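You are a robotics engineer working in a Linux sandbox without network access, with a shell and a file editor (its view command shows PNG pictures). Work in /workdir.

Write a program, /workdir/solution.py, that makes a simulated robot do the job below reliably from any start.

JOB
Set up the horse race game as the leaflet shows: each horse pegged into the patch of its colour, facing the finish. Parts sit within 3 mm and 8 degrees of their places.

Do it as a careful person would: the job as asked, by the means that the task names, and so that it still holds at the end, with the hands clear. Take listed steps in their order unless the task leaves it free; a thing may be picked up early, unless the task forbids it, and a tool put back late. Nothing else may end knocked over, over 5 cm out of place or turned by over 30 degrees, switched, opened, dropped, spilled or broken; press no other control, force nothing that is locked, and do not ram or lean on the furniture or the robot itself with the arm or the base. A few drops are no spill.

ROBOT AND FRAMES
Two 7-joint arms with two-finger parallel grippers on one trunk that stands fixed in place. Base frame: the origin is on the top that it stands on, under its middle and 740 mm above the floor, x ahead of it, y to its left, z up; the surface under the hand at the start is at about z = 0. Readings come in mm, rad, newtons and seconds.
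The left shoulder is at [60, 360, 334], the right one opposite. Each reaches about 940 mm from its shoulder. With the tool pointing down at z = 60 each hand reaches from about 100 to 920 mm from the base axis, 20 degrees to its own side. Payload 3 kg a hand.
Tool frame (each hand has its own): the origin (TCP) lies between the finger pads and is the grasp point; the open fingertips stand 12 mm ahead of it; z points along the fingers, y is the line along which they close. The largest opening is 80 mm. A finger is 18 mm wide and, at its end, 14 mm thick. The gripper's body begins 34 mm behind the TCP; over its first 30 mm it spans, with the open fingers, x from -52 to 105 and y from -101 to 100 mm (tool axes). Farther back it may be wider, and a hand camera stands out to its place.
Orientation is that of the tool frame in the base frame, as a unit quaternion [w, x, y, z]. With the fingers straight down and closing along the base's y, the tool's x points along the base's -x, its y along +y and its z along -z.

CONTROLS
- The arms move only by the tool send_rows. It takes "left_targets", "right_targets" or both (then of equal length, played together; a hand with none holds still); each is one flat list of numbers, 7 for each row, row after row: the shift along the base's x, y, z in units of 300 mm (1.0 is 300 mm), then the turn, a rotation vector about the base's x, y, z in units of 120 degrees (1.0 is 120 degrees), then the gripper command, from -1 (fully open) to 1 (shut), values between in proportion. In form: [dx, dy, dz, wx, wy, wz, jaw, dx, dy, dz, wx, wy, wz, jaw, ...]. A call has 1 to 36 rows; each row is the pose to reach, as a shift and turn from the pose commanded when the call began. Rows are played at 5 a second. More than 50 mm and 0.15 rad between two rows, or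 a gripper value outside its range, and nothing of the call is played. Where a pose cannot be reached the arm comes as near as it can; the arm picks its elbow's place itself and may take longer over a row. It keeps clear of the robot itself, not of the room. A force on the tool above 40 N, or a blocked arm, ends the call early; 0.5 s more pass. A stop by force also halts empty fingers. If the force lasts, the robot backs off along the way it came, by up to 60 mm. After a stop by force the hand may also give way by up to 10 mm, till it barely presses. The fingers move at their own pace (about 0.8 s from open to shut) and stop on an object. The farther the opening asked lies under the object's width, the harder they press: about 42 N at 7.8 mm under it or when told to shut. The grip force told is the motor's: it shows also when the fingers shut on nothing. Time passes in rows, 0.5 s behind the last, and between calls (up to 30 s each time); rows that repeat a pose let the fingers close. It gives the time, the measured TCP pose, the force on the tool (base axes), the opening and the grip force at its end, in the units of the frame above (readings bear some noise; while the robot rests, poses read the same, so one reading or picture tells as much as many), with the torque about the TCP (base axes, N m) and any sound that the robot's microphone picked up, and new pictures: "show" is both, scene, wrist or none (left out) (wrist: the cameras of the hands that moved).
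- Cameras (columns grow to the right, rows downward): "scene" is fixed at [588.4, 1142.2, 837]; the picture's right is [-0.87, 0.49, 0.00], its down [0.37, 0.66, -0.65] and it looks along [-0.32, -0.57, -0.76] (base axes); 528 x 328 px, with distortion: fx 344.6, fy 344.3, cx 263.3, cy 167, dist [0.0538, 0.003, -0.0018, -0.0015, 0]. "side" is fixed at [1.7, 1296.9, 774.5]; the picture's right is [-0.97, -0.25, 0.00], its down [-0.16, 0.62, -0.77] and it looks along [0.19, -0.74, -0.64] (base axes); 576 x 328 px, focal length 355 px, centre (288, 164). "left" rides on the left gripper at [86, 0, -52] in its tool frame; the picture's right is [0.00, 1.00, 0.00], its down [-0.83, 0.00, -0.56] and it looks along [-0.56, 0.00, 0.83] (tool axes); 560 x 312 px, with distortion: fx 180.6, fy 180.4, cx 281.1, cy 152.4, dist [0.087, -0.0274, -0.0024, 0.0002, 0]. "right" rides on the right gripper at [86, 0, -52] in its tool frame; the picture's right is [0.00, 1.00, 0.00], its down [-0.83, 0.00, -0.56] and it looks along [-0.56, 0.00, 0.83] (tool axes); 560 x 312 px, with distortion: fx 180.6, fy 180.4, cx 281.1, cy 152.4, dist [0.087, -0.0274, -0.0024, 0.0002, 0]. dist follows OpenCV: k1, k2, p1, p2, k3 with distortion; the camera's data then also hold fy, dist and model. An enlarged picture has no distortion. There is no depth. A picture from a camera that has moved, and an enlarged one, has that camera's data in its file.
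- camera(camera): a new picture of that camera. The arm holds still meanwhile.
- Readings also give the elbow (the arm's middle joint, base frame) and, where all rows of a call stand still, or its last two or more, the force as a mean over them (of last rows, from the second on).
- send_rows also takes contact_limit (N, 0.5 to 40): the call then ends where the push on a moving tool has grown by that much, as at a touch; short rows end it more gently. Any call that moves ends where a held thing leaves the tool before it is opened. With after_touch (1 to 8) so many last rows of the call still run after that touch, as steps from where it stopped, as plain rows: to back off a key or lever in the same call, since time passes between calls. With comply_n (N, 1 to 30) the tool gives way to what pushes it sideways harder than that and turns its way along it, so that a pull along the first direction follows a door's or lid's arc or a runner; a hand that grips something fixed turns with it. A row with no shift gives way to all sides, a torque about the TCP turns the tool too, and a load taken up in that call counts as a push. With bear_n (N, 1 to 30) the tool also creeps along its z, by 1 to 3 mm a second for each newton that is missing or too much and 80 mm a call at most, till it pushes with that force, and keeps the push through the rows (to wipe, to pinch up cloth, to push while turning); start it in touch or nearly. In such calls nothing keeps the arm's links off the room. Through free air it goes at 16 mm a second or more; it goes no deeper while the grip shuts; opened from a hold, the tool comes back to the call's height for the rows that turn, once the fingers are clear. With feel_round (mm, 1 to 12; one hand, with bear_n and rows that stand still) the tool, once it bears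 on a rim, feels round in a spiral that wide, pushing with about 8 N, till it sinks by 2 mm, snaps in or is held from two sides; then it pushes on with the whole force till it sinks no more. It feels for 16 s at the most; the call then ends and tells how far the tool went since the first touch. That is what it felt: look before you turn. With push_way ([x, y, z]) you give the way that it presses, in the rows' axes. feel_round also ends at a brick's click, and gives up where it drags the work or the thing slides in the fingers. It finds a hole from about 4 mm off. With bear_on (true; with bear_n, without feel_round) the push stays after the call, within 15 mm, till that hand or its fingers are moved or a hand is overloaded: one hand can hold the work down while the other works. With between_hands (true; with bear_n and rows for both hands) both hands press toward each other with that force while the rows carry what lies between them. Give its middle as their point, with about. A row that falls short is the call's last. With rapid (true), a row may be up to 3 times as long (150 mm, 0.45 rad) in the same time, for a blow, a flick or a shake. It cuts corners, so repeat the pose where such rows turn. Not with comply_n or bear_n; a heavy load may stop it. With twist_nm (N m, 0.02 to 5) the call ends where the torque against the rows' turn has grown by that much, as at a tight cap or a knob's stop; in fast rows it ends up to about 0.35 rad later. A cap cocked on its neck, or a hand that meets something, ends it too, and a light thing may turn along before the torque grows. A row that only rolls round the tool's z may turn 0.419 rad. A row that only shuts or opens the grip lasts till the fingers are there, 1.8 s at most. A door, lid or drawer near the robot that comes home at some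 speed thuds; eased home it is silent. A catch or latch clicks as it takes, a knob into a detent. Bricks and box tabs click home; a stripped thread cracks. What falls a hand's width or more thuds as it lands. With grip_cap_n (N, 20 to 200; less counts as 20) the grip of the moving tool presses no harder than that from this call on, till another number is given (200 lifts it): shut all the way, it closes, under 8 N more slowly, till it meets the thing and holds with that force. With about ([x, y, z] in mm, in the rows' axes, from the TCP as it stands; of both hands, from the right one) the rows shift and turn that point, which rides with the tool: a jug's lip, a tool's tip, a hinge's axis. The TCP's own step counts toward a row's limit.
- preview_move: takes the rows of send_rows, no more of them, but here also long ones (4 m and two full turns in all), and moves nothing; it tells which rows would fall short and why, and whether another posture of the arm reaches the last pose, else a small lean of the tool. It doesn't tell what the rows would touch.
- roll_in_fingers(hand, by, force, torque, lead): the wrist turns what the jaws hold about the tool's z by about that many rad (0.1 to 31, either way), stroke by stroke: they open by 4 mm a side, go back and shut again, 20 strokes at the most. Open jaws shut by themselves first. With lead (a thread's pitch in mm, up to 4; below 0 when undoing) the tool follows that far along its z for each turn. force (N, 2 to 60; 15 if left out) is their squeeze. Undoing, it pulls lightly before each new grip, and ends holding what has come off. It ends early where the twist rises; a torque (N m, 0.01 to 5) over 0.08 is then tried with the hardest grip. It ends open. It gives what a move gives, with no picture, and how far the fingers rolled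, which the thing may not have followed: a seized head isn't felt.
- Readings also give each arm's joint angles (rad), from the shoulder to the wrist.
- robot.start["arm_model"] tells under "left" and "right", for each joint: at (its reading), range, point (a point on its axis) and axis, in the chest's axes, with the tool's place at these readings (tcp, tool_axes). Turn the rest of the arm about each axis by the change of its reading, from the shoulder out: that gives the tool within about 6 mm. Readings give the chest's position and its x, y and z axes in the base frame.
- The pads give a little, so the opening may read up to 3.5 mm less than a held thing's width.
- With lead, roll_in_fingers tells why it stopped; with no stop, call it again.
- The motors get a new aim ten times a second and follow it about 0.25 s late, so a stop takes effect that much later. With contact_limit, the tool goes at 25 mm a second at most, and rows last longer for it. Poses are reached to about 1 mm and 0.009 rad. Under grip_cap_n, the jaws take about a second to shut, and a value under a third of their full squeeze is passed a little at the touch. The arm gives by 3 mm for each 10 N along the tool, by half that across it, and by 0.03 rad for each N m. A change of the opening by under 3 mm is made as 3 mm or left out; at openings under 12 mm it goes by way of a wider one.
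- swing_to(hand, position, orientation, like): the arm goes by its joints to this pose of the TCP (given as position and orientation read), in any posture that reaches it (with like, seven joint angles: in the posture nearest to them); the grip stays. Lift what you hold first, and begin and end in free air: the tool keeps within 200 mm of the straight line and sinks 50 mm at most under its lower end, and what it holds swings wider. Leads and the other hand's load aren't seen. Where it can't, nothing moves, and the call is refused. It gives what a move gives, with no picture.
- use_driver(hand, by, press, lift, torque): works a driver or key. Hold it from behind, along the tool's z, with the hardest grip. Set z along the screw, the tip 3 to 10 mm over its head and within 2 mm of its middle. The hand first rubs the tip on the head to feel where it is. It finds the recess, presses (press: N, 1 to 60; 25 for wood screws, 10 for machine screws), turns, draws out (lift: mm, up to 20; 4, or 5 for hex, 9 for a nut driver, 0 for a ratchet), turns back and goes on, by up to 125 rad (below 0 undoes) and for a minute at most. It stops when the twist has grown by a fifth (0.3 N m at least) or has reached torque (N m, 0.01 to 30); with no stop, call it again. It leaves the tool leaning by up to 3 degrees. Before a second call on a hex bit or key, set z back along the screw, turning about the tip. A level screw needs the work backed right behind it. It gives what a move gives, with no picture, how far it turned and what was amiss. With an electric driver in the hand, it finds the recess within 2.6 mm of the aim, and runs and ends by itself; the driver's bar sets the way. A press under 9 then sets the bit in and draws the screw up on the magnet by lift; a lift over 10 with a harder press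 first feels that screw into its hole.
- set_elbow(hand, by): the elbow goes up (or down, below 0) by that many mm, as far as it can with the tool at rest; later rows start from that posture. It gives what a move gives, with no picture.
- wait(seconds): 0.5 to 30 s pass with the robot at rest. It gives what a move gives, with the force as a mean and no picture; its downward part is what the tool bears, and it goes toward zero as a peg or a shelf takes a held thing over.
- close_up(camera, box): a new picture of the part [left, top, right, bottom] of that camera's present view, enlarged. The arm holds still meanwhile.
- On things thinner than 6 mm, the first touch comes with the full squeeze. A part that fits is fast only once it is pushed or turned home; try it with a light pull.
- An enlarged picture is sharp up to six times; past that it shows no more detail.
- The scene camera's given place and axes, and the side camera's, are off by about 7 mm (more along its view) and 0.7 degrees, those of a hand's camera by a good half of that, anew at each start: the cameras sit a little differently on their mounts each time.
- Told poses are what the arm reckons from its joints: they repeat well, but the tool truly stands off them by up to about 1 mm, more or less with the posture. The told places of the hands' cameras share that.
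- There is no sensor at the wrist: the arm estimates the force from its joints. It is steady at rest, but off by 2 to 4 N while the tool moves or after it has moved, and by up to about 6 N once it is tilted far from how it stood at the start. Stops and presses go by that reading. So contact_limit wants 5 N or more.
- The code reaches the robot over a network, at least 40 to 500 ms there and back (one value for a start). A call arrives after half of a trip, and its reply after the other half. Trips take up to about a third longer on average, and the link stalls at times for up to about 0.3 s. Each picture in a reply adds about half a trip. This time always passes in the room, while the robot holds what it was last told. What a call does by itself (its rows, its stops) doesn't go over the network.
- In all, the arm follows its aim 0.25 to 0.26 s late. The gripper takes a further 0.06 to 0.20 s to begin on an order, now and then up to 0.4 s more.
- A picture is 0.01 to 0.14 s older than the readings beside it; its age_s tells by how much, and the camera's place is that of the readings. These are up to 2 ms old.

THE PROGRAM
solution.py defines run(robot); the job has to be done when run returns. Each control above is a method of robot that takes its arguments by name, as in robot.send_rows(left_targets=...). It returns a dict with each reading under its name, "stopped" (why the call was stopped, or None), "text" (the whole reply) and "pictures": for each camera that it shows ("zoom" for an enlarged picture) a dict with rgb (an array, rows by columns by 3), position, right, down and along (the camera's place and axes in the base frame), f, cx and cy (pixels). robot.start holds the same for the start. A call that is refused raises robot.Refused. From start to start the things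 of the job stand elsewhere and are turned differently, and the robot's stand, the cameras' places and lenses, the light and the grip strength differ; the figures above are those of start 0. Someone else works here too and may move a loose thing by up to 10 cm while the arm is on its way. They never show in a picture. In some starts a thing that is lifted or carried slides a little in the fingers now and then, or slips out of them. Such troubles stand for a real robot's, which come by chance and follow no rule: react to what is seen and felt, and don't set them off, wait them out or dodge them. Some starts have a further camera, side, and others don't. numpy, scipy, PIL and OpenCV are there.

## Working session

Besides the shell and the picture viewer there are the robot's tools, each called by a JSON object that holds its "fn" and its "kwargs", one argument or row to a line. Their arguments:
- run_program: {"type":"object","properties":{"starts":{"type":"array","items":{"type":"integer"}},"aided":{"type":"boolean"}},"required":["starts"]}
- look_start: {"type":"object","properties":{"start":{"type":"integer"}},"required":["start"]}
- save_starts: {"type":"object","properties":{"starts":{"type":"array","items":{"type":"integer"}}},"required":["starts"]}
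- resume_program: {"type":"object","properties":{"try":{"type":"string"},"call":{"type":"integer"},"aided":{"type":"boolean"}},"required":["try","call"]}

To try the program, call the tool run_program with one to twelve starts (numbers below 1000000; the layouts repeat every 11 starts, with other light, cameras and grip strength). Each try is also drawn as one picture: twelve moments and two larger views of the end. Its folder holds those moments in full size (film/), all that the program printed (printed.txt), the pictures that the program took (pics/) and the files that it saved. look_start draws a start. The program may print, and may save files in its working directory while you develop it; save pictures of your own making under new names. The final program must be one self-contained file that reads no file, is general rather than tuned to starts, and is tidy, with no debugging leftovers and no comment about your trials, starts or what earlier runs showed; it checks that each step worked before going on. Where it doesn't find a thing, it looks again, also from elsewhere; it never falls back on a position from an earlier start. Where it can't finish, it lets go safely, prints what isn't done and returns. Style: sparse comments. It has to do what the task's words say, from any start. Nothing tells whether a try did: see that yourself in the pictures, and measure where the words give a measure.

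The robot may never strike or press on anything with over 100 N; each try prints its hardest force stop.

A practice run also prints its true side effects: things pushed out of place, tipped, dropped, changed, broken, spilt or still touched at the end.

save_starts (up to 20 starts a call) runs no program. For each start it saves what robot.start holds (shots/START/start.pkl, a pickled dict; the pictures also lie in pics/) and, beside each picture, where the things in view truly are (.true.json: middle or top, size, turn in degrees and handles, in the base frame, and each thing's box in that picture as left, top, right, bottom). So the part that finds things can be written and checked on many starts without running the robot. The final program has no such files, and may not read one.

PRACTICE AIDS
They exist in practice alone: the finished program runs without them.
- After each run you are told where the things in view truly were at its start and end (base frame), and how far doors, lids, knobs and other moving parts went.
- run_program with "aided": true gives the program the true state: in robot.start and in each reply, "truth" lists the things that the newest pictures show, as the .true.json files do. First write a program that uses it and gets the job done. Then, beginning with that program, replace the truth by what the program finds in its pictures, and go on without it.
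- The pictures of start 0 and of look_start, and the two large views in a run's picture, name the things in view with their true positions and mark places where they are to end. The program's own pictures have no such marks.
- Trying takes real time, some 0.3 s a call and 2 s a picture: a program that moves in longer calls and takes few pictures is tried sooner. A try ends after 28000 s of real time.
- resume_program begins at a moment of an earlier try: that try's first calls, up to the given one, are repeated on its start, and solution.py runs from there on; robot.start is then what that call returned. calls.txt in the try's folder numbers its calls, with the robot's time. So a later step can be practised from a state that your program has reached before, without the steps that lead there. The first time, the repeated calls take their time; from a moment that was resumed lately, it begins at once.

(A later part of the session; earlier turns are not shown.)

```bash
cd /workdir; grep -v "search\|REFUSED\|fit aim\|closed True\|   pick$\|   place$" runs/017_start0/log.txt | cut -c1-210 | head -190
```

```text
   1    0.0    5 glimpse 0.9 (array([333.5, 461.3]), -91)
  11   18.7    6 tour [array([330.2, 758.2, 355. ])]
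  11   18.7   10 board 1 [319.5 464.8  22.2] -91.5
  18   37.6   11 align left True [-0.5 -3.1 -3.5  0.1  0.1  0.1] [319.4 470.   22.1] -91.4
  23   50.5   12 align right True [-0.3  2.8  0.1 -0.1 -0.  -0.4] [319.4 470.   22.1] -91.4
  70   89.5   15 tour [array([526.2, 178. , 356.5]), array([ 329.6, 1082. ,  354.5]), array([329.5, 346.7, 354.4]), array([393.7, 555.5, 378. ]), array([369.3, 612.8, 378.6])]
  70   89.5   52 stock; missing ['fence', 'fence'] True
 118  162.5   55 tour [array([ 98.7, 612.9, 355. ]), array([329.8, -94.6, 356.4]), array([136.2, 549.2, 377.6]), array([135.6, 800.2, 377.8]), array([229.6, 857.6, 354.8]), array([135.4, 677.2, 378. ]), array([
 118  162.5   71 stock; missing [] True
 118  162.5   71 ===  yellow horse [-132.   18.    0.]
 118  162.5   72  plan yellow horse [108.8 737.3  24.7] 0.1 [l c0.1 tilt0 roll-0 at[ 0.  0. 22.] w10+14] [l c0.0 tilt0 roll-0 at[ 0.  0. 22.] w10+7]
 121  185.3   72     fit inspect horse 0.71 [0.3 1.9 0.1 0.1 0.  0.6] yaw 20.7 tilt 0.1 | true [-0.1 -2.2  0.3] yaw 20.0 tilt 0
 125  191.5   72     gauge 0.74 0.74 0.74 0.74 0.74 0.74 0.74 0.74 n8 0.74  [ 0.4  0.  -0.8] [ 0.  -0.1 -0.1] tilt 0.2 | true [-0.1 -0.1  0.9] yaw 20.0 tilt 0
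 125  191.5   72  plan yellow horse [109.1 737.1  85.1] 0.0 [l c0.0 tilt0 roll-0 at[ 0. -0. 21.] w11+7]
 126  193.9   72    SWING STOPPED t: 193.9
left_position: [203.0, 709.0, 96.2]
left_orientation: [-0.002, 0.169, 0.986, 0.001]
left_force: [-0.5, 0.2, 0.9]
left_ft_torque: [0.17, 0.09, -0.05]
left_grip_width: 0.0
left_finger_force: 29.9
left_joint angles: [-1.133, 0.047, -0.047, 2.796, -0.009, 0.297, -1.511]
left_elbow: [97.9, 449.0
 126  193.9   72 HALT in place the yellow horse slipped out
 126  193.9   72 HUNT yellow horse
 131  196.5   73 tour [array([330.3, 900.6, 378.7])]
 131  196.5   73     seat yellow horse False False 0.11 0.09 0.11 0.11 | true [118.3  85.6 -11.5] yaw -16.0 tilt 0
 131  196.5   74 stock; missing [] True
 131  196.5   76  plan yellow horse [150.5 660.7   6.2] 17.2 [l c2.0 tilt12 roll-0 at[ 0.  8. -3.] w50+14] <meet [499. 381. 197.] w10> <meet [475. 368. 203.] w10> [l c0.0 tilt0 roll-0 at[-10.   0.  23.] w10+7]
 134  204.5   76     fit inspect horse 0.03 [ 2.5  0.1  0.   0.  -0.   0.2] yaw 40.5 tilt 93.0 | true [-31.   68.2  -0.2] yaw 40.0 tilt 93
 134  204.5   76 HUNT yellow horse
 139  207.2   76 tour [array([329.6, 852.6, 379.1])]
 139  207.2   77     seat yellow horse False False 0.06 0.05 0.05 0.02 | true [118.3  85.6 -11.5] yaw -16.0 tilt 0
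 139  207.2   77 stock; missing [] True
 139  207.2   79  plan yellow horse [115.4 743.3   6.2] 16.1 [l c0.9 tilt12 roll-0 at[ 0.  8. -3.] w50+14] <meet [499. 381. 197.] w10> <meet [475. 368. 203.] w10> [l c0.0 tilt0 roll-0 at[-10.   0.  23.] w10+7]
 142  215.2   80     fit inspect horse 0.79 [ 1.3  1.1 -0.1  0.  -0.   0.2] yaw 38.9 tilt 93.0 | true [ 0.3 -1.4 -0.2] yaw 38.0 tilt 93
 146  221.9   80     gauge 0.77 0.77 0.77 0.77 0.59 0.49 0.58 0.52 n8 0.77  [-0.1  0.  -0. ] [0.4 0.1 0.3] tilt 92.9 | true [ 0.3 -0.9  0.4] yaw 38.0 tilt 92
 146  221.9   82  plan yellow horse [116.7 742.9  65.6] 13.5 <meet [402. 391. 197.] w10> <meet [475. 368. 203.] w10> [l c0.0 tilt0 roll-0 at[-10.   0.  23.] w10+7]
 146  221.9   82   hand_over
 155  246.6   86     gauge 0.77 0.77 0.55 0.77 0.60 0.77 0.61 0.77 n8 0.77  [ 0.1  0.  -0.1] [ 0.4 -0.   0.2] tilt 134.2 | true [-0.2 -1.  -0.4] yaw -116.0 tilt 134
 156  246.6   86     fit hand_over horse 0.70 [ 1.9 -1.9 -1.   0.3  0.3 -0.2] yaw -116.0 tilt 134.1 | true [-2.1  1.   0.6] yaw -116.0 tilt 134
 162  260.1   87     gauge 0.67 0.69 0.68 0.69 0.69 0.69 0.69 0.68 n8 0.69  [-0.4 -2.9  0.4] [-0.2  0.2 -0.2] tilt 134.2 | true [-2.8  1.8 -0.3] yaw -116.0 tilt 134
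 162  260.1   88  plan yellow horse [400.8 377.2 180.3] 6.1 <meet [475. 366. 272.] w10> [l c0.4 tilt15 roll-0 at[-10.   0.  23.] w10+7]
 162  260.1   88   hand_over
 168  273.7   88     gauge 0.66 0.66 0.67 0.65 0.66 0.64 0.66 0.66 n8 0.67  [ 0.4 -2.8 -0.1] [-0.2  0.  -0.3] tilt 33.3 | true [ 3.3 -0.8  0.8] yaw -126.0 tilt 33
 169  273.7   88     fit hand_over horse 0.68 [ 3.1 -0.5  1.7  0.3  0.4  0.3] yaw -125.2 tilt 33.3 | true [ 0.2 -0.3 -0.8] yaw -126.0 tilt 33
 177  291.6   89     gauge 0.73 0.74 0.73 0.74 0.74 0.74 0.74 0.74 n8 0.74  [ 0.3 -0.  -0.3] [ 0.   0.  -0.1] tilt 33.1 | true [ 0.8  1.4 -0.2] yaw -125.0 tilt 33
 177  291.6   89  plan yellow horse [480.2 373.6 249.2] 0.3 [l c0.3 tilt15 roll-0 at[-10.   0.  23.] w11+7]
 179  295.7   90     gauge 0.69 0.69 0.71 0.69 0.74 0.62 0.74 0.62 n8 0.74  [ 0.2 -0.1 -0.1] [0.1 0.  0. ] tilt 0.4 | true [0.3 0.8 0.7] yaw -92.0 tilt 0
 181  299.0   90     gauge 0.71 0.72 0.70 0.72 0.71 0.64 0.72 0.65 n8 0.72  [ 0.2 -0.1 -0.3] [ 0.1 -0.  -0.1] tilt 0.2 | true [0.  1.  0.3] yaw -92.0 tilt 0
 182  301.5   90    rows l 7 [341.8 609.8  53.9] F [-1.3 -1.  -0.5] w 9.9  the force on the tool changed by as much as was a
 183  308.6   90    rows l 2 [342.7 608.6  44.8] F [-0.8  3.2 -1. ] w 9.9  it sank and bears again, or is held from two side
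 183  308.6   90    INSERT True -0.3 [ 1.2 -1.5 -0.5]
 186  311.0   90     seat yellow horse True True 0.70 0.45 0.54 0.54 | true [ 0.7 -2.7  0.2] yaw -92.0 tilt 0
 186  311.0   90 ===  blue horse [-68.  54.   0.]
 186  311.0   91  plan blue horse [320.5 926.   24.6] 0.6 [l c0.3 tilt15 roll-0 at[-0. -0. 22.] w10+14] [l c0.3 tilt15 roll0 at[-0. -0. 22.] w10+7]
 189  319.1   91     fit inspect horse 0.66 [-0.4  0.4  0.  -0.1  0.   0.2] yaw -26.1 tilt 0.1 | true [-0.1 -1.4  0.4] yaw -27.0 tilt 0
 193  325.3   91     gauge 0.74 0.74 0.74 0.73 0.73 0.74 0.74 0.64 n8 0.74  [-0.2 -0.  -0.2] [ 0.1  0.1 -0.1] tilt 0.2 | true [ 1.5 -1.4  0.1] yaw -26.0 tilt 0
 193  325.3   91  plan blue horse [319.5 925.4  84.9] 0.3 [l c0.3 tilt15 roll0 at[ 0. -0. 22.] w11+7]
 195  328.2   91     gauge 0.72 0.72 0.72 0.72 0.72 0.72 0.72 0.61 n8 0.72  [ 0.3 -0.1 -0.4] [ 0.2  0.2 -0.1] tilt 0.1 | true [ 0.2 -0.5  0.2] yaw -92.0 tilt 0
 197  331.5   92     gauge 0.71 0.71 0.71 0.71 0.55 0.71 0.71 0.58 n8 0.71  [ 0.3 -0.1 -0.4] [ 0.2  0.2 -0.1] tilt 0.1 | true [-0.6 -1.4 -0.2] yaw -92.0 tilt 0
 198  334.5   92    rows l 7 [376.5 536.1  43.4] F [-1.4  3.3 -0.5] w 9.9  the force on the tool changed by as much as was a
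 198  334.5   92    INSERT True 0.0 [0.3 0.1 0. ]
 201  337.5   92     seat blue horse True True 0.65 0.64 0.57 0.51 | true [-0.2 -1.1  0.2] yaw -92.0 tilt 0
 201  337.5   92 ===  red horse [-132.   90.    0.]
 201  337.5   92  plan red horse [502.7 850.2  24.7] 0.1 [l c0.1 tilt0 roll-0 at[-0. -0. 22.] w10+14] [l c0.0 tilt0 roll0 at[-0. -0. 22.] w10+7]
 204  342.4   92     fit inspect horse 0.66 [ 0.4 -0.4  0.2 -0.1  0.   0.4] yaw -176.8 tilt 0.1 | true [-0.2 -1.8  0.1] yaw -177.0 tilt 0
 208  348.6   93     gauge 0.68 0.69 0.69 0.69 0.69 0.69 0.69 0.69 n8 0.69  [-0.3 -0.  -0.3] [ 0.1  0.2 -0.1] tilt 0.7 | true [-0.6 -0.1  0.4] yaw -177.0 tilt 0
 208  348.6   93  plan red horse [503.6 848.1  84.6] 0.0 [l c0.0 tilt0 roll0 at[ 0.  0. 22.] w11+7]
 210  352.6   93     gauge 0.57 0.58 0.58 0.58 0.58 0.58 0.58 0.58 n8 0.58  [-0.1  0.  -0.3] [-0.1  0.3 -0.2] tilt 0.3 | true [-0.3 -1.   0.8] yaw -91.0 tilt 0
 212  355.9   93     gauge 0.67 0.68 0.68 0.68 0.68 0.68 0.68 0.68 n8 0.68  [ 0.1 -0.  -0.4] [ 0.   0.2 -0.1] tilt 0.4 | true [ 0.1 -1.3  0. ] yaw -92.0 tilt 0
 213  358.4   94    rows l 7 [414.5 598.9  53.2] F [1.1 1.5 1. ] w 9.9  the force on the tool changed by as much as was a
 214  361.5   94    rows l 2 [413.9 598.6  43.7] F [0.7 1.2 1.7] w 9.9  it sank and bears again, or is held from two side
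 214  361.5   94    INSERT True 0.1 [-0.5 -0.3  0.1]
 217  364.5   94     seat red horse True True 0.65 0.49 0.58 0.55 | true [-0.1 -1.   0.2] yaw -92.0 tilt 0
 217  364.5   94 ===  black horse [-68. -90.   0.]
 217  364.5   94  plan black horse [ 58.3 603.8  24.7] 4.9 [l c2.4 tilt15 roll-0 at[-0. -0. 22.] w10+14] [l c2.5 tilt15 roll0 at[-0. -0. 22.] w10+7]
 220  370.7   94     fit inspect horse 0.71 [-1.4  2.  -0.6 -0.  -0.  -0.5] yaw -24.8 tilt 0.0 | true [ 0.1 -1.7  0.9] yaw -25.0 tilt 0
 224  376.9   94     gauge 0.71 0.71 0.71 0.72 0.70 0.69 0.72 0.68 n8 0.72  [ 0.3 -0.  -0.9] [ 0.1 -0.2 -0.1] tilt 0.1 | true [ 0.4 -0.4  0.9] yaw -25.0 tilt 0
 224  376.9   94  plan black horse [ 56.6 605.4  85.1] 2.4 [l c2.4 tilt15 roll0 at[-1.  0. 21.] w11+7]
 226  380.9   95     gauge 0.64 0.66 0.66 0.66 0.56 0.66 0.64 0.66 n8 0.66  [ 0.2 -0.1 -0.7] [ 0.1 -0.1 -0.1] tilt 0.2 | true [-0.8 -2.1  0.7] yaw -92.0 tilt 0
 228  384.2   95     gauge 0.65 0.66 0.66 0.67 0.55 0.66 0.67 0.67 n8 0.67  [ 0.7 -0.1 -1. ] [ 0.2  0.  -0.1] tilt 0.3 | true [-0.5 -0.8  1. ] yaw -92.0 tilt 0
 229  387.1   95    rows l 7 [232.8 541.3  42.9] F [ 0.5 -0.1 -0.3] w 9.9  the force on the tool changed by as much as was a
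 229  387.1   95    INSERT True -0.0 [ 0.4 -0.1 -0.2]
 232  389.7   96     seat black horse True True 0.67 0.32 0.55 0.34 | true [-0.6 -1.9  0.2] yaw -92.0 tilt 0
 232  389.7   96 ===  orange horse [-132.  -54.    0.]
 232  389.7   96  plan orange horse [459.2 689.7  24.7] 2.3 [l c0.2 tilt15 roll-0 at[ 0.  0. 22.] w10+14] [l c2.1 tilt15 roll0 at[ 0.  0. 22.] w10+7]
 235  395.9   96     fit inspect horse 0.65 [ 0.3 -0.8  0.4 -0.1  0.  -0.1] yaw -16.0 tilt 0.1 | true [-0.5 -1.9 -0. ] yaw -16.0 tilt 0
 239  402.0   96     gauge 0.71 0.71 0.71 0.68 0.63 0.71 0.65 0.73 n8 0.73  [-0.2  0.   0.1] [ 0.1 -0.1 -0.1] tilt 0.2 | true [-0.5 -0.2  0.2] yaw -16.0 tilt 0
 239  402.0   96  plan orange horse [459.5 687.2  84.8] 2.1 [l c2.1 tilt15 roll0 at[-0. -0. 22.] w11+7]
 247  411.9   97     gauge 0.74 0.74 0.74 0.74 0.73 0.75 0.75 0.75 n8 0.75  [-0.3  0.   0.2] [ 0.  -0.1 -0.1] tilt 0.1 | true [0.1 0.6 1. ] yaw -92.0 tilt 0
 249  415.2   97     gauge 0.73 0.73 0.74 0.73 0.68 0.74 0.74 0.73 n8 0.74  [0.3 0.  0. ] [-0.   0.1 -0.1] tilt 0.2 | true [0.1 0.4 0.9] yaw -92.0 tilt 0
 250  418.3   97    rows l 7 [269.8 601.9  43.9] F [1.8 1.5 0.4] w 9.9  the force on the tool changed by as much as was a
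 250  418.3   97    INSERT True 0.2 [-0.3  0.3  0.1]
 253  420.9   97     seat orange horse True True 0.66 0.49 0.55 0.46 | true [-0.4 -1.2  0.2] yaw -92.0 tilt 0
 253  420.9   97 ===  purple horse [-68. -18.   0.]
 253  420.9   98  plan purple horse [131.2 868.9  24.6] 2.3 [l c0.2 tilt15 roll0 at[-0. -0. 22.] w10+14] [l c2.1 tilt15 roll0 at[-0. -0. 22.] w10+7]
 257  428.2   98     fit inspect horse 0.66 [-0.   1.3  0.1  0.1  0.  -0.2] yaw -136.0 tilt 0.1 | true [-0.2 -1.2  0.3] yaw -136.0 tilt 0
 261  434.4   98     gauge 0.69 0.69 0.69 0.68 0.68 0.55 0.68 0.69 n8 0.69  [ 0.1 -0.   0.4] [ 0.2  0.  -0.2] tilt 0.1 | true [ 0.7 -1.2  0.5] yaw -136.0 tilt 0
 261  434.4   98  plan purple horse [131.3 869.2  84.5] 2.1 [l c2.1 tilt15 roll0 at[-0.  0. 22.] w11+7]
 266  445.6  100     gauge 0.69 0.69 0.69 0.69 0.60 0.69 0.66 0.57 n8 0.69  [ 0.3 -0.1  0.3] [ 0.2  0.1 -0. ] tilt 0.3 | true [-0.  -0.8  0.4] yaw -92.0 tilt 0
 268  448.9  101     gauge 0.68 0.68 0.69 0.68 0.68 0.68 0.68 0.64 n8 0.69  [ 0.5 -0.1  0.1] [ 0.2  0.1 -0.1] tilt 0.1 | true [ 0.1 -1.6 -0.1] yaw -92.0 tilt 0
 269  451.9  101    rows l 7 [304.  538.2  44.5] F [0.4 2.2 1.2] w 9.9  the force on the tool changed by as much as was a
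 269  451.9  101    INSERT True 1.2 [ 0.3 -0.9  1.1]
 272  455.0  101     seat purple horse True True 0.66 0.66 0.61 0.50 | true [ 0.2 -1.6  0.2] yaw -92.0 tilt 0
 272  455.0  101 ===  fence [-104.  122.    0.]
 272  455.0  102  plan fence [122.2 535.8  20. ] 3.9 [l c2.1 tilt30 roll-0 at[24.  0. 25.] w8+14] [l c1.5 tilt30 roll0 at[24.  0. 25.] w8+7]
 280  474.6  105     fit inspect fence 0.71 [-0.1  0.9 -0.1 -0.   0.  -0. ] yaw -94.1 tilt 0.0 | true [-0.1 -0.7  0.1] yaw 86.0 tilt 0
 284  480.8  105     gauge 0.67 0.66 0.66 0.63 0.63 0.66 0.66 0.63 n8 0.67  [-0.8 -0.   0.4] [-0.   0.1 -0. ] tilt 0.1 | true [ 0.1 -0.6  0.9] yaw 86.0 tilt 0
 284  480.8  105  plan fence [121.9 536.6  79.1] 1.4 [l c1.4 tilt30 roll-0 at[23.  0. 26.] w9+7]
 287  485.7  106     gauge 0.68 0.69 0.69 0.69 0.69 0.68 0.69 0.69 n8 0.69  [-1.   0.1  0.3] [-0.1  0.2 -0.3] tilt 0.4 | true [-0.3  0.   0.7] yaw -91.0 tilt 0
 289  489.1  106     gauge 0.67 0.67 0.68 0.67 0.67 0.65 0.68 0.67 n8 0.68  [-0.7  0.2 -0.2] [-0.1  0.  -0.4] tilt 0.5 | true [-0.4  0.5  0.2] yaw -92.0 tilt 0
 290  492.1  106    rows l 7 [445.  545.   47.2] F [1.7 1.2 0.3] w 8.1  the force on the tool changed by as much as was a
 290  492.1  106    INSERT True 0.6 [0.7 0.5 0.4]
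 293  494.6  107     seat fence True True 0.64 0.65 0.61 0.63 | true [-0.6 -0.3 -0.1] yaw -92.0 tilt 0
 293  494.6  107 ===  fence [ 24. 122.   0.]
 293  494.6  108  plan fence [359.7 202.8  33. ] 2.0 [l c1.5 tilt15 roll-0 at[24.  0. 19.] w8+14] [l c0.5 tilt15 roll0 at[24.  0. 19.] w8+7]
 297  501.6  108     fit inspect fence 0.68 [-0.2  0.9 -0.2  0.   0.   0.1] yaw -89.6 tilt 0.0 | true [-0.4 -0.6 -2.8] yaw -90.0 tilt 0
 301  507.9  108     gauge 0.63 0.64 0.63 0.64 0.63 0.59 0.64 0.59 n8 0.64  [-0.2 -0.2  0.6] [-0.1 -0.1  0.1] tilt 0.1 | true [-0.5  0.5 -2.4] yaw -89.0 tilt 0
 301  507.9  108  plan fence [358.5 202.5  92.4] 0.5 [l c0.5 tilt15 roll-0 at[24.  0. 20.] w9+7]
 304  516.6  109     gauge 0.66 0.72 0.60 0.66 0.72 0.67 0.73 0.66 n8 0.73 SLID [-0.3 -0.1  2.3] [-0.   1.3 -0.2] tilt 1.6 | true [-0.7 -1.  -0.3] yaw 89.0 tilt 0
 306  519.8  110     gauge 0.73 0.73 0.73 0.73 0.70 0.73 0.73 0.73 n8 0.73  [ 0.1  0.  -0.1] [0. 0. 0.] tilt 0.4 | true [-0.4 -0.8 -0.1] yaw 88.0 tilt 1
 307  522.4  110    rows l 7 [442.4 464.8  52.5] F [-1.4  3.5 -0.3] w 8.1  the force on the tool changed by as much as was a
 308  540.1  110    INSERT True 0.3 [-0.5 -1.8  0.2]
 311  543.4  110     seat fence True True 0.66 0.64 0.66 0.64 | true [-2.2 -3.1 -0.1] yaw 88.0 tilt 0
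 311  543.4  110 ===  fence [-104. -122.    0.]
 311  543.4  113  plan fence [111.9 222.1   5. ] 14.7 [r c6.1 tilt0 roll0 at[-27.   8.  18.] w20+14] <meet [485. 351. 183.] w8> [l c1.8 tilt30 roll0 at[24.  0. 25.] w8+7]
 311  543.4  114  plan fence [ 78.1 108.1  20. ] 5.3 [l c3.0 tilt15 roll-0 at[24.  0. 19.] w8+14] [l c2.3 tilt15 roll0 at[24.  0. 19.] w8+7]
 328  570.5  115 HALT in pick the left arm has no way there
 328  570.5  118  plan fence [111.9 222.1   5. ] 14.7 [r c6.1 tilt0 roll0 at[-27.   8.  18.] w20+14] <meet [485. 351. 183.] w8> [l c1.8 tilt30 roll0 at[24.  0. 25.] w8+7]
 328  570.5  124  plan fence [ 78.1 108.1  20. ] 8.2 [l c5.5 tilt15 roll0 at[-24.   0.  19.] w8+14] [l c2.7 tilt15 roll0 at[-24.   0.  19.] w8+7]
 369  639.2  125 HALT in pick the left arm has no way there
 369  639.2  128  plan fence [111.9 222.1   5. ] 14.7 [r c6.1 tilt0 roll0 at[-27.   8.  18.] w20+14] <meet [485. 351. 183.] w8> [l c1.8 tilt30 roll0 at[24.  0. 25.] w8+7]
 369  639.2  134  plan fence [ 78.1 108.1  20. ] 11.8 [l c9.0 tilt16 roll4 at[23.  0. 29.] w8+15] [l c2.2 tilt15 roll0 at[23.  0. 29.] w8+7]
 393  680.1  135 HALT in pick the left arm has no way there
 393  680.1  137  plan fence [111.9 222.1   5. ] 14.7 [r c6.1 tilt0 roll0 at[-27.   8.  18.] w20+14] <meet [485. 351. 183.] w8> [l c1.8 tilt30 roll0 at[24.  0. 25.] w8+7]
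 393  680.1  144  plan fence [ 78.1 108.1  20. ] 12.2 [r c4.2 tilt16 roll-4 at[-24.   0.  19.] w8+15] <meet [390. 339. 185.] w10> [l c0.6 tilt30 roll0 at[-50.   0.  23.] w10+7]
 402  706.4  145     fit inspect fence 0.64 [-1.7 -0.9  0.3 -0.  -0.1 -0.4] yaw -69.6 tilt 0.1 | true [ 2.6  2.8 -0.3] yaw 110.0 tilt 0
 406  712.6  145     gauge 0.63 0.59 0.61 0.40 0.63 0.44 0.43 0.53 n8 0.63  [ 0.7 -2.8 -0.1] [-0.5  0.1 -0.2] tilt 3.4 | true [ 2.5  2.8 -1. ] yaw 111.0 tilt 4
 406  712.6  148  plan fence [ 73.5 106.2  81. ] 8.0 <meet [389. 339. 185.] w10> [l c0.6 tilt30 roll0 at[-50.   0.  23.] w10+7]
 406  712.6  148   hand_over
 409  723.5  148    SWING STOPPED t: 723.5
left_position: [59.7, 774.9, 401.1]
left_orientation: [0.001, -0.377, 0.926, 0.0]
left_force: [0.1, 0.7, -1.2]
left_ft_torque: [0.15, -0.03, -0.12]
left_grip_width: 24.9
left_finger_force: 0.1
left_joint angles: [-1.602, -0.452, 0.026, 2.353, 0.014, 1.239, -0.812]
left_elbow: [64.0, 296.0, 
 409  723.5  148    SOUND heard: thud
 409  723.5  148 HALT in hand_over the fence slipped out
 409  723.5  148 HUNT fence
 414  725.0  149 tour [array([330.9, 103.2, 378.4])]
 414  725.0  149     seat fence False False 0.00 0.00 0.00 0.00 | true [243.3  -9.5  -0.1] yaw -92.0 tilt 0
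 414  725.0  149     seat fence False False 0.19 0.12 0.17 0.07 | true [241.7  -9.5  -0.1] yaw 88.0 tilt 0
 414  725.0  150 stock; missing [] True
 414  725.0  153  plan fence [111.9 222.1   5. ] 14.7 [r c6.1 tilt0 roll0 at[-27.   8.  18.] w20+14] <meet [485. 351. 183.] w8> [l c1.8 tilt30 roll0 at[24.  0. 25.] w8+7]
 414  725.0  163  plan fence [404.8 170.8  24.9] NO WAY
 424  750.6  164 HALT in pick the right arm has no way there
 424  750.6  164 ===  fence [  24. -122.    0.]
 424  750.6  167  plan fence [111.9 222.1   5. ] 17.4 [r c6.1 tilt0 roll0 at[-27.   8.  18.] w20+14] <meet [398. 364. 190.] w10> [l c3.9 tilt45 roll0 at[ 0.  0. 25.] w10+7]
 424  750.6  176  plan fence [404.8 170.8  24.9] NO WAY
 433  768.4  177 HALT in pick the right arm has no way there
 433  768.4  181  plan fence [111.9 222.1   5. ] 20.0 [r c8.7 tilt0 roll0 at[27. -8. 18.] w20+14] <meet [398. 364. 190.] w10> [l c3.9 tilt45 roll0 at[ 0.  0. 25.] w10+7]
 433  768.4  191  plan fence [404.8 170.8  24.9] NO WAY
 443  787.0  191 HALT in pick the right arm has no way there
 443  787.0  194  plan fence [111.9 222.1   5. ] 22.5 [r c11.2 tilt0 roll0 at[-27.   8.  18.] w20+14] <meet [398. 364. 190.] w10> [l c3.9 tilt45 roll0 at[ 0.  0. 25.] w10+7]
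 443  787.0  204  plan fence [404.8 170.8  24.9] NO WAY
 453  807.5  205 HALT in pick the right arm has no way there
 453  807.5  212  plan fence [111.9 222.1   5. ] 27.4 [r c15.8 tilt0 roll0 at[ 0.  8. 15.] w30+23] <meet [468. 367. 184.] w8> [l c3.8 tilt45 roll0 at[27.  0. 28.] w8+7]
 453  807.5  221  plan fence [404.8 170.8  24.9] NO WAY
 463  828.8  221 HALT in pick the right arm has no way there
 463  828.8  227  plan fence [111.9 222.1   5. ] 30.2 [r c18.6 tilt0 roll0 at[-0. -8. 15.] w30+23] <meet [468. 367. 184.] w8> [l c3.8 tilt45 roll0 at[27.  0. 28.] w8+7]
 463  828.8  236  plan fence [404.8 170.8  24.9] NO WAY
 478  854.5  237 HALT in pick the right arm has no way there
 478  854.5  237 ===  cup [158.  18.   0.]
 478  854.5  239  plan cup [461.1 156.   35. ] 1.6 [r c0.1 tilt0 roll0 at[-0.  0. 32.] w26+14] [r c1.5 tilt0 roll0 at[-0.  0. 32.] w26+7]
 482  863.0  239     fit inspect cup 0.74 [-5.2 -2.2 -0.1 -0.  -0.  -0. ] yaw 0.0 tilt 0.0 | true [3.1 0.2 0.1] yaw -88.0 tilt 0
 486  869.3  239     gauge 0.68 0.68 0.66 0.68 0.68 0.66 0.66 0.68 n8 0.68  [ 0.4 -1.8 -0.2] [-0.1  0.2 -0. ] tilt 0.1 | true [3.7 0.3 1.3] yaw -87.0 tilt 2
 486  869.3  239  plan cup [453.3 154.7  94.7] 1.4 [r c1.4 tilt0 roll-0 at[ 0.  2. 32.] w26+7]
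 489  872.9  240     gauge 0.60 0.60 0.59 0.62 0.62 0.59 0.60 0.60 n8 0.62  [ 0.1 -1.7  0. ] [-0.1  0.2 -0. ] tilt 0.2 | true [3.3 2.  1.4] yaw -73.0 tilt 2
 495  879.6  240 tour [array([331.1, 174.4, 357.4])]
 495  879.6  243 board 1 [315.4 467.1  22.3] -91.1
 495  879.6  243 HALT in place the board was not where it had been
 495  879.6  243  plan cup [332.2 273.  308.5] 1.5 [r c1.5 tilt0 roll-0 at[-0.  2. 32.] w26+7]
 497  888.6  243     gauge 0.62 0.62 0.60 0.63 0.62 0.60 0.61 0.61 n8 0.63  [-0.1 -1.9 -0. ] [ 0.   0.2 -0. ] tilt 0.6 | true [3.8 2.5 1.1] yaw -73.0 tilt 1
 499  891.9  244     gauge 0.67 0.66 0.67 0.66 0.67 0.66 0.64 0.67 n8 0.67  [ 0.1 -1.9 -0. ] [-0.  0. -0.] tilt 0.3 | true [3.9 1.8 1.3] yaw -73.0 tilt 2
 500  894.2  244    rows r 7 [328.6 307.   62.1] F [-0.7  0.3  0.7] w 24.9  the force on the tool changed by as much as was a
 501  897.4  244    rows r 2 [329.1 306.3  52.9] F [-0.3 -1.1 -0.2] w 24.9  it sank and bears again, or is held from two side
```

View /workdir/runs/017_start0/film.png

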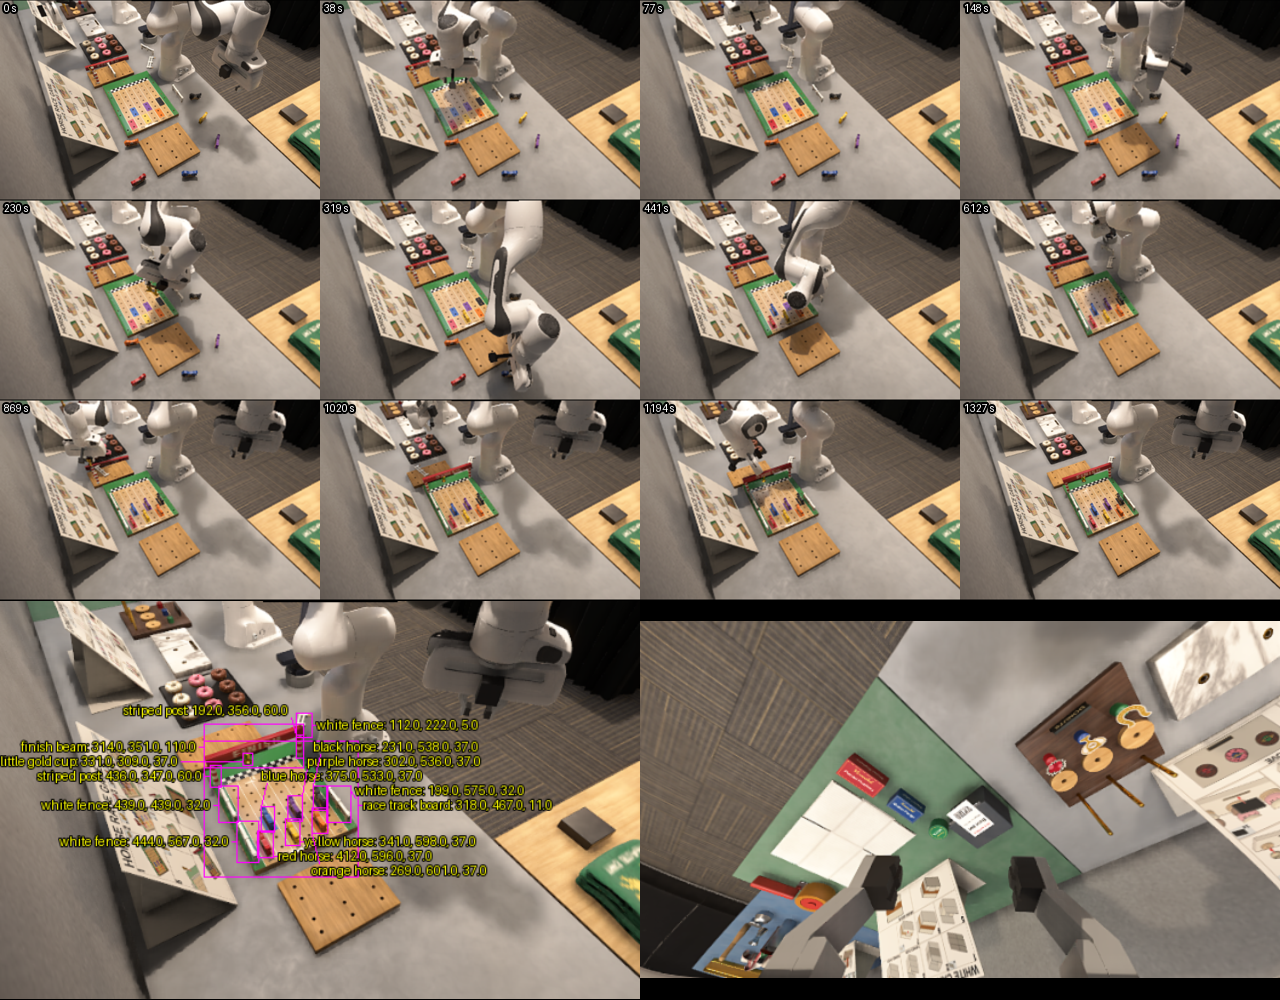

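```bash
cd /workdir && grep -h REFUSED runs/017_start*/log.txt runs/015*/log.txt | sed 's/.*\] //' | cut -c1-150 | sort | uniq -c | sort -rn | head; grep -v "search\|REFUSED\|fit aim\|closed True\|   pick$\|   place$\|^left_\| plan fence\|gauge" runs/017_start0/log.txt | cut -c1-180 | awk '$1>500' | head -70
```

```text
   2221 it found no way there; nothing moved
      1 4709 6389.7  310   REFUSED swing_to right 
 501  897.4  244    rows r 2 [329.1 306.3  52.9] F [-0.3 -1.1 -0.2] w 24.9  it sank and bears again, or is held from two side
 501  897.4  244    INSERT True -0.6 [ 0.6 -1.2 -0.7]
 504  900.5  244     seat cup True True 0.75 0.39 | true [ 3.8  0.9 -0.3] yaw -73.0 tilt 0
 504  900.5  244 ===  post [116. 122.   0.]
 504  900.5  250  plan post [459.4 252.1  58. ] 0.5 [r c0.2 tilt15 roll-0 at[ 0.  0. 57.] w14+14] [r c0.3 tilt15 roll0 at[ 0.  0. 57.] w14+7]
 508  913.8  250     fit inspect post 0.69 [ 1.3 -1.3 -0.5  0.1  0.1  0. ] yaw 0.0 tilt 0.2 | true [-1.7  0.2  0.5] yaw -90.0 tilt 0
 512  920.1  251  plan post [464.7 250.2 117.9] 0.3 [r c0.3 tilt15 roll-0 at[-0.  3. 57.] w15+7]
 517  928.9  251    rows r 7 [435.9 348.2  78.8] F [-0.8 -0.6  3.1] w 13.8  the force on the tool changed by as much as was a
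 517  928.9  251    INSERT True -0.7 [ 0.   0.3 -0.7]
 520  931.8  252     seat post True True 0.71 0.51 | true [-2.3  0.5 -0.3] yaw -96.0 tilt 0
 520  931.8  252 ===  post [ 116. -122.    0.]
 520  931.8  257  plan post [460.2 203.7  58. ] 3.6 [l c0.9 tilt45 roll0 at[-3.  0. 60.] w14+14] [l c2.3 tilt45 roll0 at[-3.  0. 60.] w14+7]
 528  955.6  258     fit inspect post 0.69 [-0.3 -0.6 -0.1  0.1 -0.  -0. ] yaw -0.0 tilt 0.1 | true [ 0.1 -1.1  0.1] yaw -90.0 tilt 0
 532  961.9  258  plan post [458.7 203.1 118.5] 2.3 [l c2.3 tilt45 roll0 at[-3.  0. 60.] w14+7]
 537  970.7  259    rows l 7 [195.4 354.9  91.8] F [1.2 0.2 3.8] w 13.5  the force on the tool changed by as much as was a
 538  976.0  259    rows l 2 [193.8 356.   81.8] F [ 1.  -1.2  1.6] w 13.5  it sank and bears again, or is held from two side
 538  976.0  259    INSERT True -0.0 [-2.   0.4 -0.2]
 541  978.4  259     seat post True True 0.61 0.41 | true [-0.4 -0.3 -0.3] yaw -78.0 tilt 0
 541  978.4  259 ===  beam [116.   0.  76.]
 541  978.4  260  plan beam [350.8 103.1  13. ] 2.9 [r c1.6 tilt0 roll-0 at[-75.   0.  18.] w16+7] [r c0.2 tilt0 roll0 at[-75.   0.  18.] w16+7]
 548  993.5  261     fit inspect beam 0.86 [-0.4 -4.6 -0.7 -0.   0.  -0.6] yaw -5.0 tilt 0.0 | true [-1.3  3.5  0.7] yaw -95.0 tilt 0
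 552  999.5  261  plan beam [350.9  94.5  71.6] 0.2 [r c0.2 tilt1 roll-1 at[-75.   3.  19.] w17+7]
 558 1012.7  262    INSERT True -1.2 [ 0.1  0.6 -1.7]
 561 1015.7  262     seat beam True True 0.84 0.51 0.68 0.69 | true [ 1.6 -2.  -1.3] yaw 88.0 tilt 0
 561 1015.7  262 REVIEW
 566 1018.3  263 tour [array([397.1, 189.8, 357.4])]
 566 1018.3  263     fit review board 0.66 [ 0.5 -1.1 -0.  -0.  -0.  -0. ] yaw -91.7 tilt 0.0 | true [ 1.7 -0.8 -0.3] yaw -92.0 tilt 0
 566 1018.3  263     seat yellow horse True True 0.62 0.37 0.48 0.45 | true [ 2.9 -1.2  0.1] yaw -92.0 tilt 0
 566 1018.3  263     seat blue horse True True 0.62 0.35 0.52 0.49 | true [ 2.8 -1.1  0.1] yaw -92.0 tilt 0
 566 1018.3  263     seat red horse True True 0.72 0.56 0.66 0.69 | true [ 1.9 -1.1  0.1] yaw -92.0 tilt 0
 566 1018.3  263     seat black horse True True 0.70 0.25 0.32 0.29 | true [ 2.7 -0.4  0.1] yaw -92.0 tilt 0
 566 1018.3  264     seat orange horse True True 0.63 0.31 0.43 0.43 | true [ 2.8 -0.3  0.1] yaw -92.0 tilt 0
 566 1018.3  264     seat purple horse True True 0.62 0.26 0.38 0.32 | true [ 1.7 -0.3  0.1] yaw -92.0 tilt 0
 566 1018.3  264     seat fence True True 0.68 0.46 0.56 0.59 | true [ 2.7 -1.2 -0.2] yaw -92.0 tilt 0
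 566 1018.3  264     seat fence True True 0.71 0.50 0.60 0.62 | true [ 1.5 -1.3 -0.3] yaw 88.0 tilt 0
 566 1018.3  264     seat cup True True 0.63 0.53 | true [ 1.4 -0.4 -0.3] yaw -73.0 tilt 0
 566 1018.3  264     seat post True True 0.67 0.60 | true [ 1.1  0.5 -0.3] yaw -78.0 tilt 0
 566 1018.3  264     seat post True True 0.74 0.66 | true [ 1.2 -1.3 -0.3] yaw -96.0 tilt 0
 566 1018.3  265     seat beam True False 0.70 0.39 0.43 0.54 | true [ 1.2 -0.9 -1.3] yaw 88.0 tilt 0
 566 1018.3  265 ===  fence [-104. -122.    0.]
 569 1035.1  272     fit inspect fence 0.74 [-2.2 -3.4  0.  -0.   0.  -0.4] yaw 104.2 tilt 90.0 | true [3.3 2.5 0.1] yaw -76.0 tilt 90
 573 1041.1  275   hand_over
 579 1052.9  275     fit hand_over fence 0.60 [2.  3.1 2.1 0.3 0.5 0.4] yaw 124.9 tilt 47.9 | true [-0.  -1.3  0.4] yaw -55.0 tilt 48
 593 1084.9  277    rows l 7 [200.5 599.7  39.8] F [-0.9  2.7  1. ] w 8.1  the force on the tool changed by as much as was a
 593 1084.9  277    INSERT True 0.4 [-0.4  0.1  0.3]
 596 1087.3  278     seat fence True True 0.57 0.51 0.59 0.51 | true [-1.4 -1.4 -0.3] yaw -92.0 tilt 0
 596 1087.3  278 ===  fence [  24. -122.    0.]
 614 1128.5  288 HALT in pick the right arm has no way there
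 626 1138.8  292 HALT in pick the right arm has no way there
 636 1148.9  296 HALT in pick the right arm has no way there
 637 1157.4  313 HALT in pick the right arm has no way there
 646 1179.2  320 HALT in pick the right arm has no way there
 646 1179.2  320 ===  beam [116.   0.  76.]
 646 1179.2  321  plan beam [316.2 354.7 108.5] 0.8 [l c0.1 tilt15 roll-1 at[-55.   0.  14.] w16+14] [l c0.1 tilt15 roll0 at[-55.   0.  14.] w16+7]
 653 1194.1  321     fit inspect beam 0.75 [-2.4 -2.3 -0.6  0.   0.1  0. ] yaw -1.5 tilt 0.7 | true [ 0.2 -1.4  2.1] yaw 88.0 tilt 0
 657 1200.4  322  plan beam [312.3 351.  169.3] 0.1 [l c0.1 tilt15 roll0 at[-55.  -0.  12.] w17+7]
 662 1208.5  322    rows l 7 [370.  349.6 108.8] F [-2.3  0.9  0.7] w 15.9  the force on the tool changed by as much as was a
 662 1208.5  322    INSERT True -1.3 [ 0.5  0.1 -1.9]
 665 1211.5  322     seat beam True True 0.74 0.33 0.55 0.39 | true [-0.9 -0.9 -1.3] yaw 88.0 tilt 0
 665 1211.5  322 REVIEW
 670 1213.9  323 tour [array([561.2, 356.1, 355.2])]
 670 1213.9  323     fit review board 0.68 [ 0.4 -0.3 -0.  -0.  -0.  -0. ] yaw -91.6 tilt 0.0 | true [-0.6 -0.6 -0.2] yaw -92.0 tilt 0
 670 1213.9  323     seat yellow horse True True 0.63 0.20 0.24 0.27 | true [ 0.8 -1.   0.1] yaw -92.0 tilt 0
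 670 1213.9  323     seat blue horse True True 0.69 0.23 0.22 0.22 | true [ 0.5 -1.   0.1] yaw -92.0 tilt 0
 670 1213.9  323     seat red horse True True 0.75 0.23 0.32 0.21 | true [-0.2 -1.   0.1] yaw -92.0 tilt 0
 670 1213.9  324     seat black horse True True 0.59 0.24 0.27 0.24 | true [ 0.5 -0.   0.1] yaw -92.0 tilt 0
 670 1213.9  324     seat orange horse True True 0.59 0.23 0.23 0.29 | true [ 0.7 -0.   0.1] yaw -92.0 tilt 0
 670 1213.9  324     seat purple horse True True 0.66 0.23 0.22 0.24 | true [-0.5 -0.   0.1] yaw -92.0 tilt 0
 670 1213.9  324     seat fence True True 0.49 0.23 0.25 0.24 | true [-0.5  0.  -0.2] yaw -92.0 tilt 0
 670 1213.9  324     seat fence True True 0.68 0.32 0.39 0.52 | true [ 0.6 -1.2 -0.2] yaw -92.0 tilt 0
```

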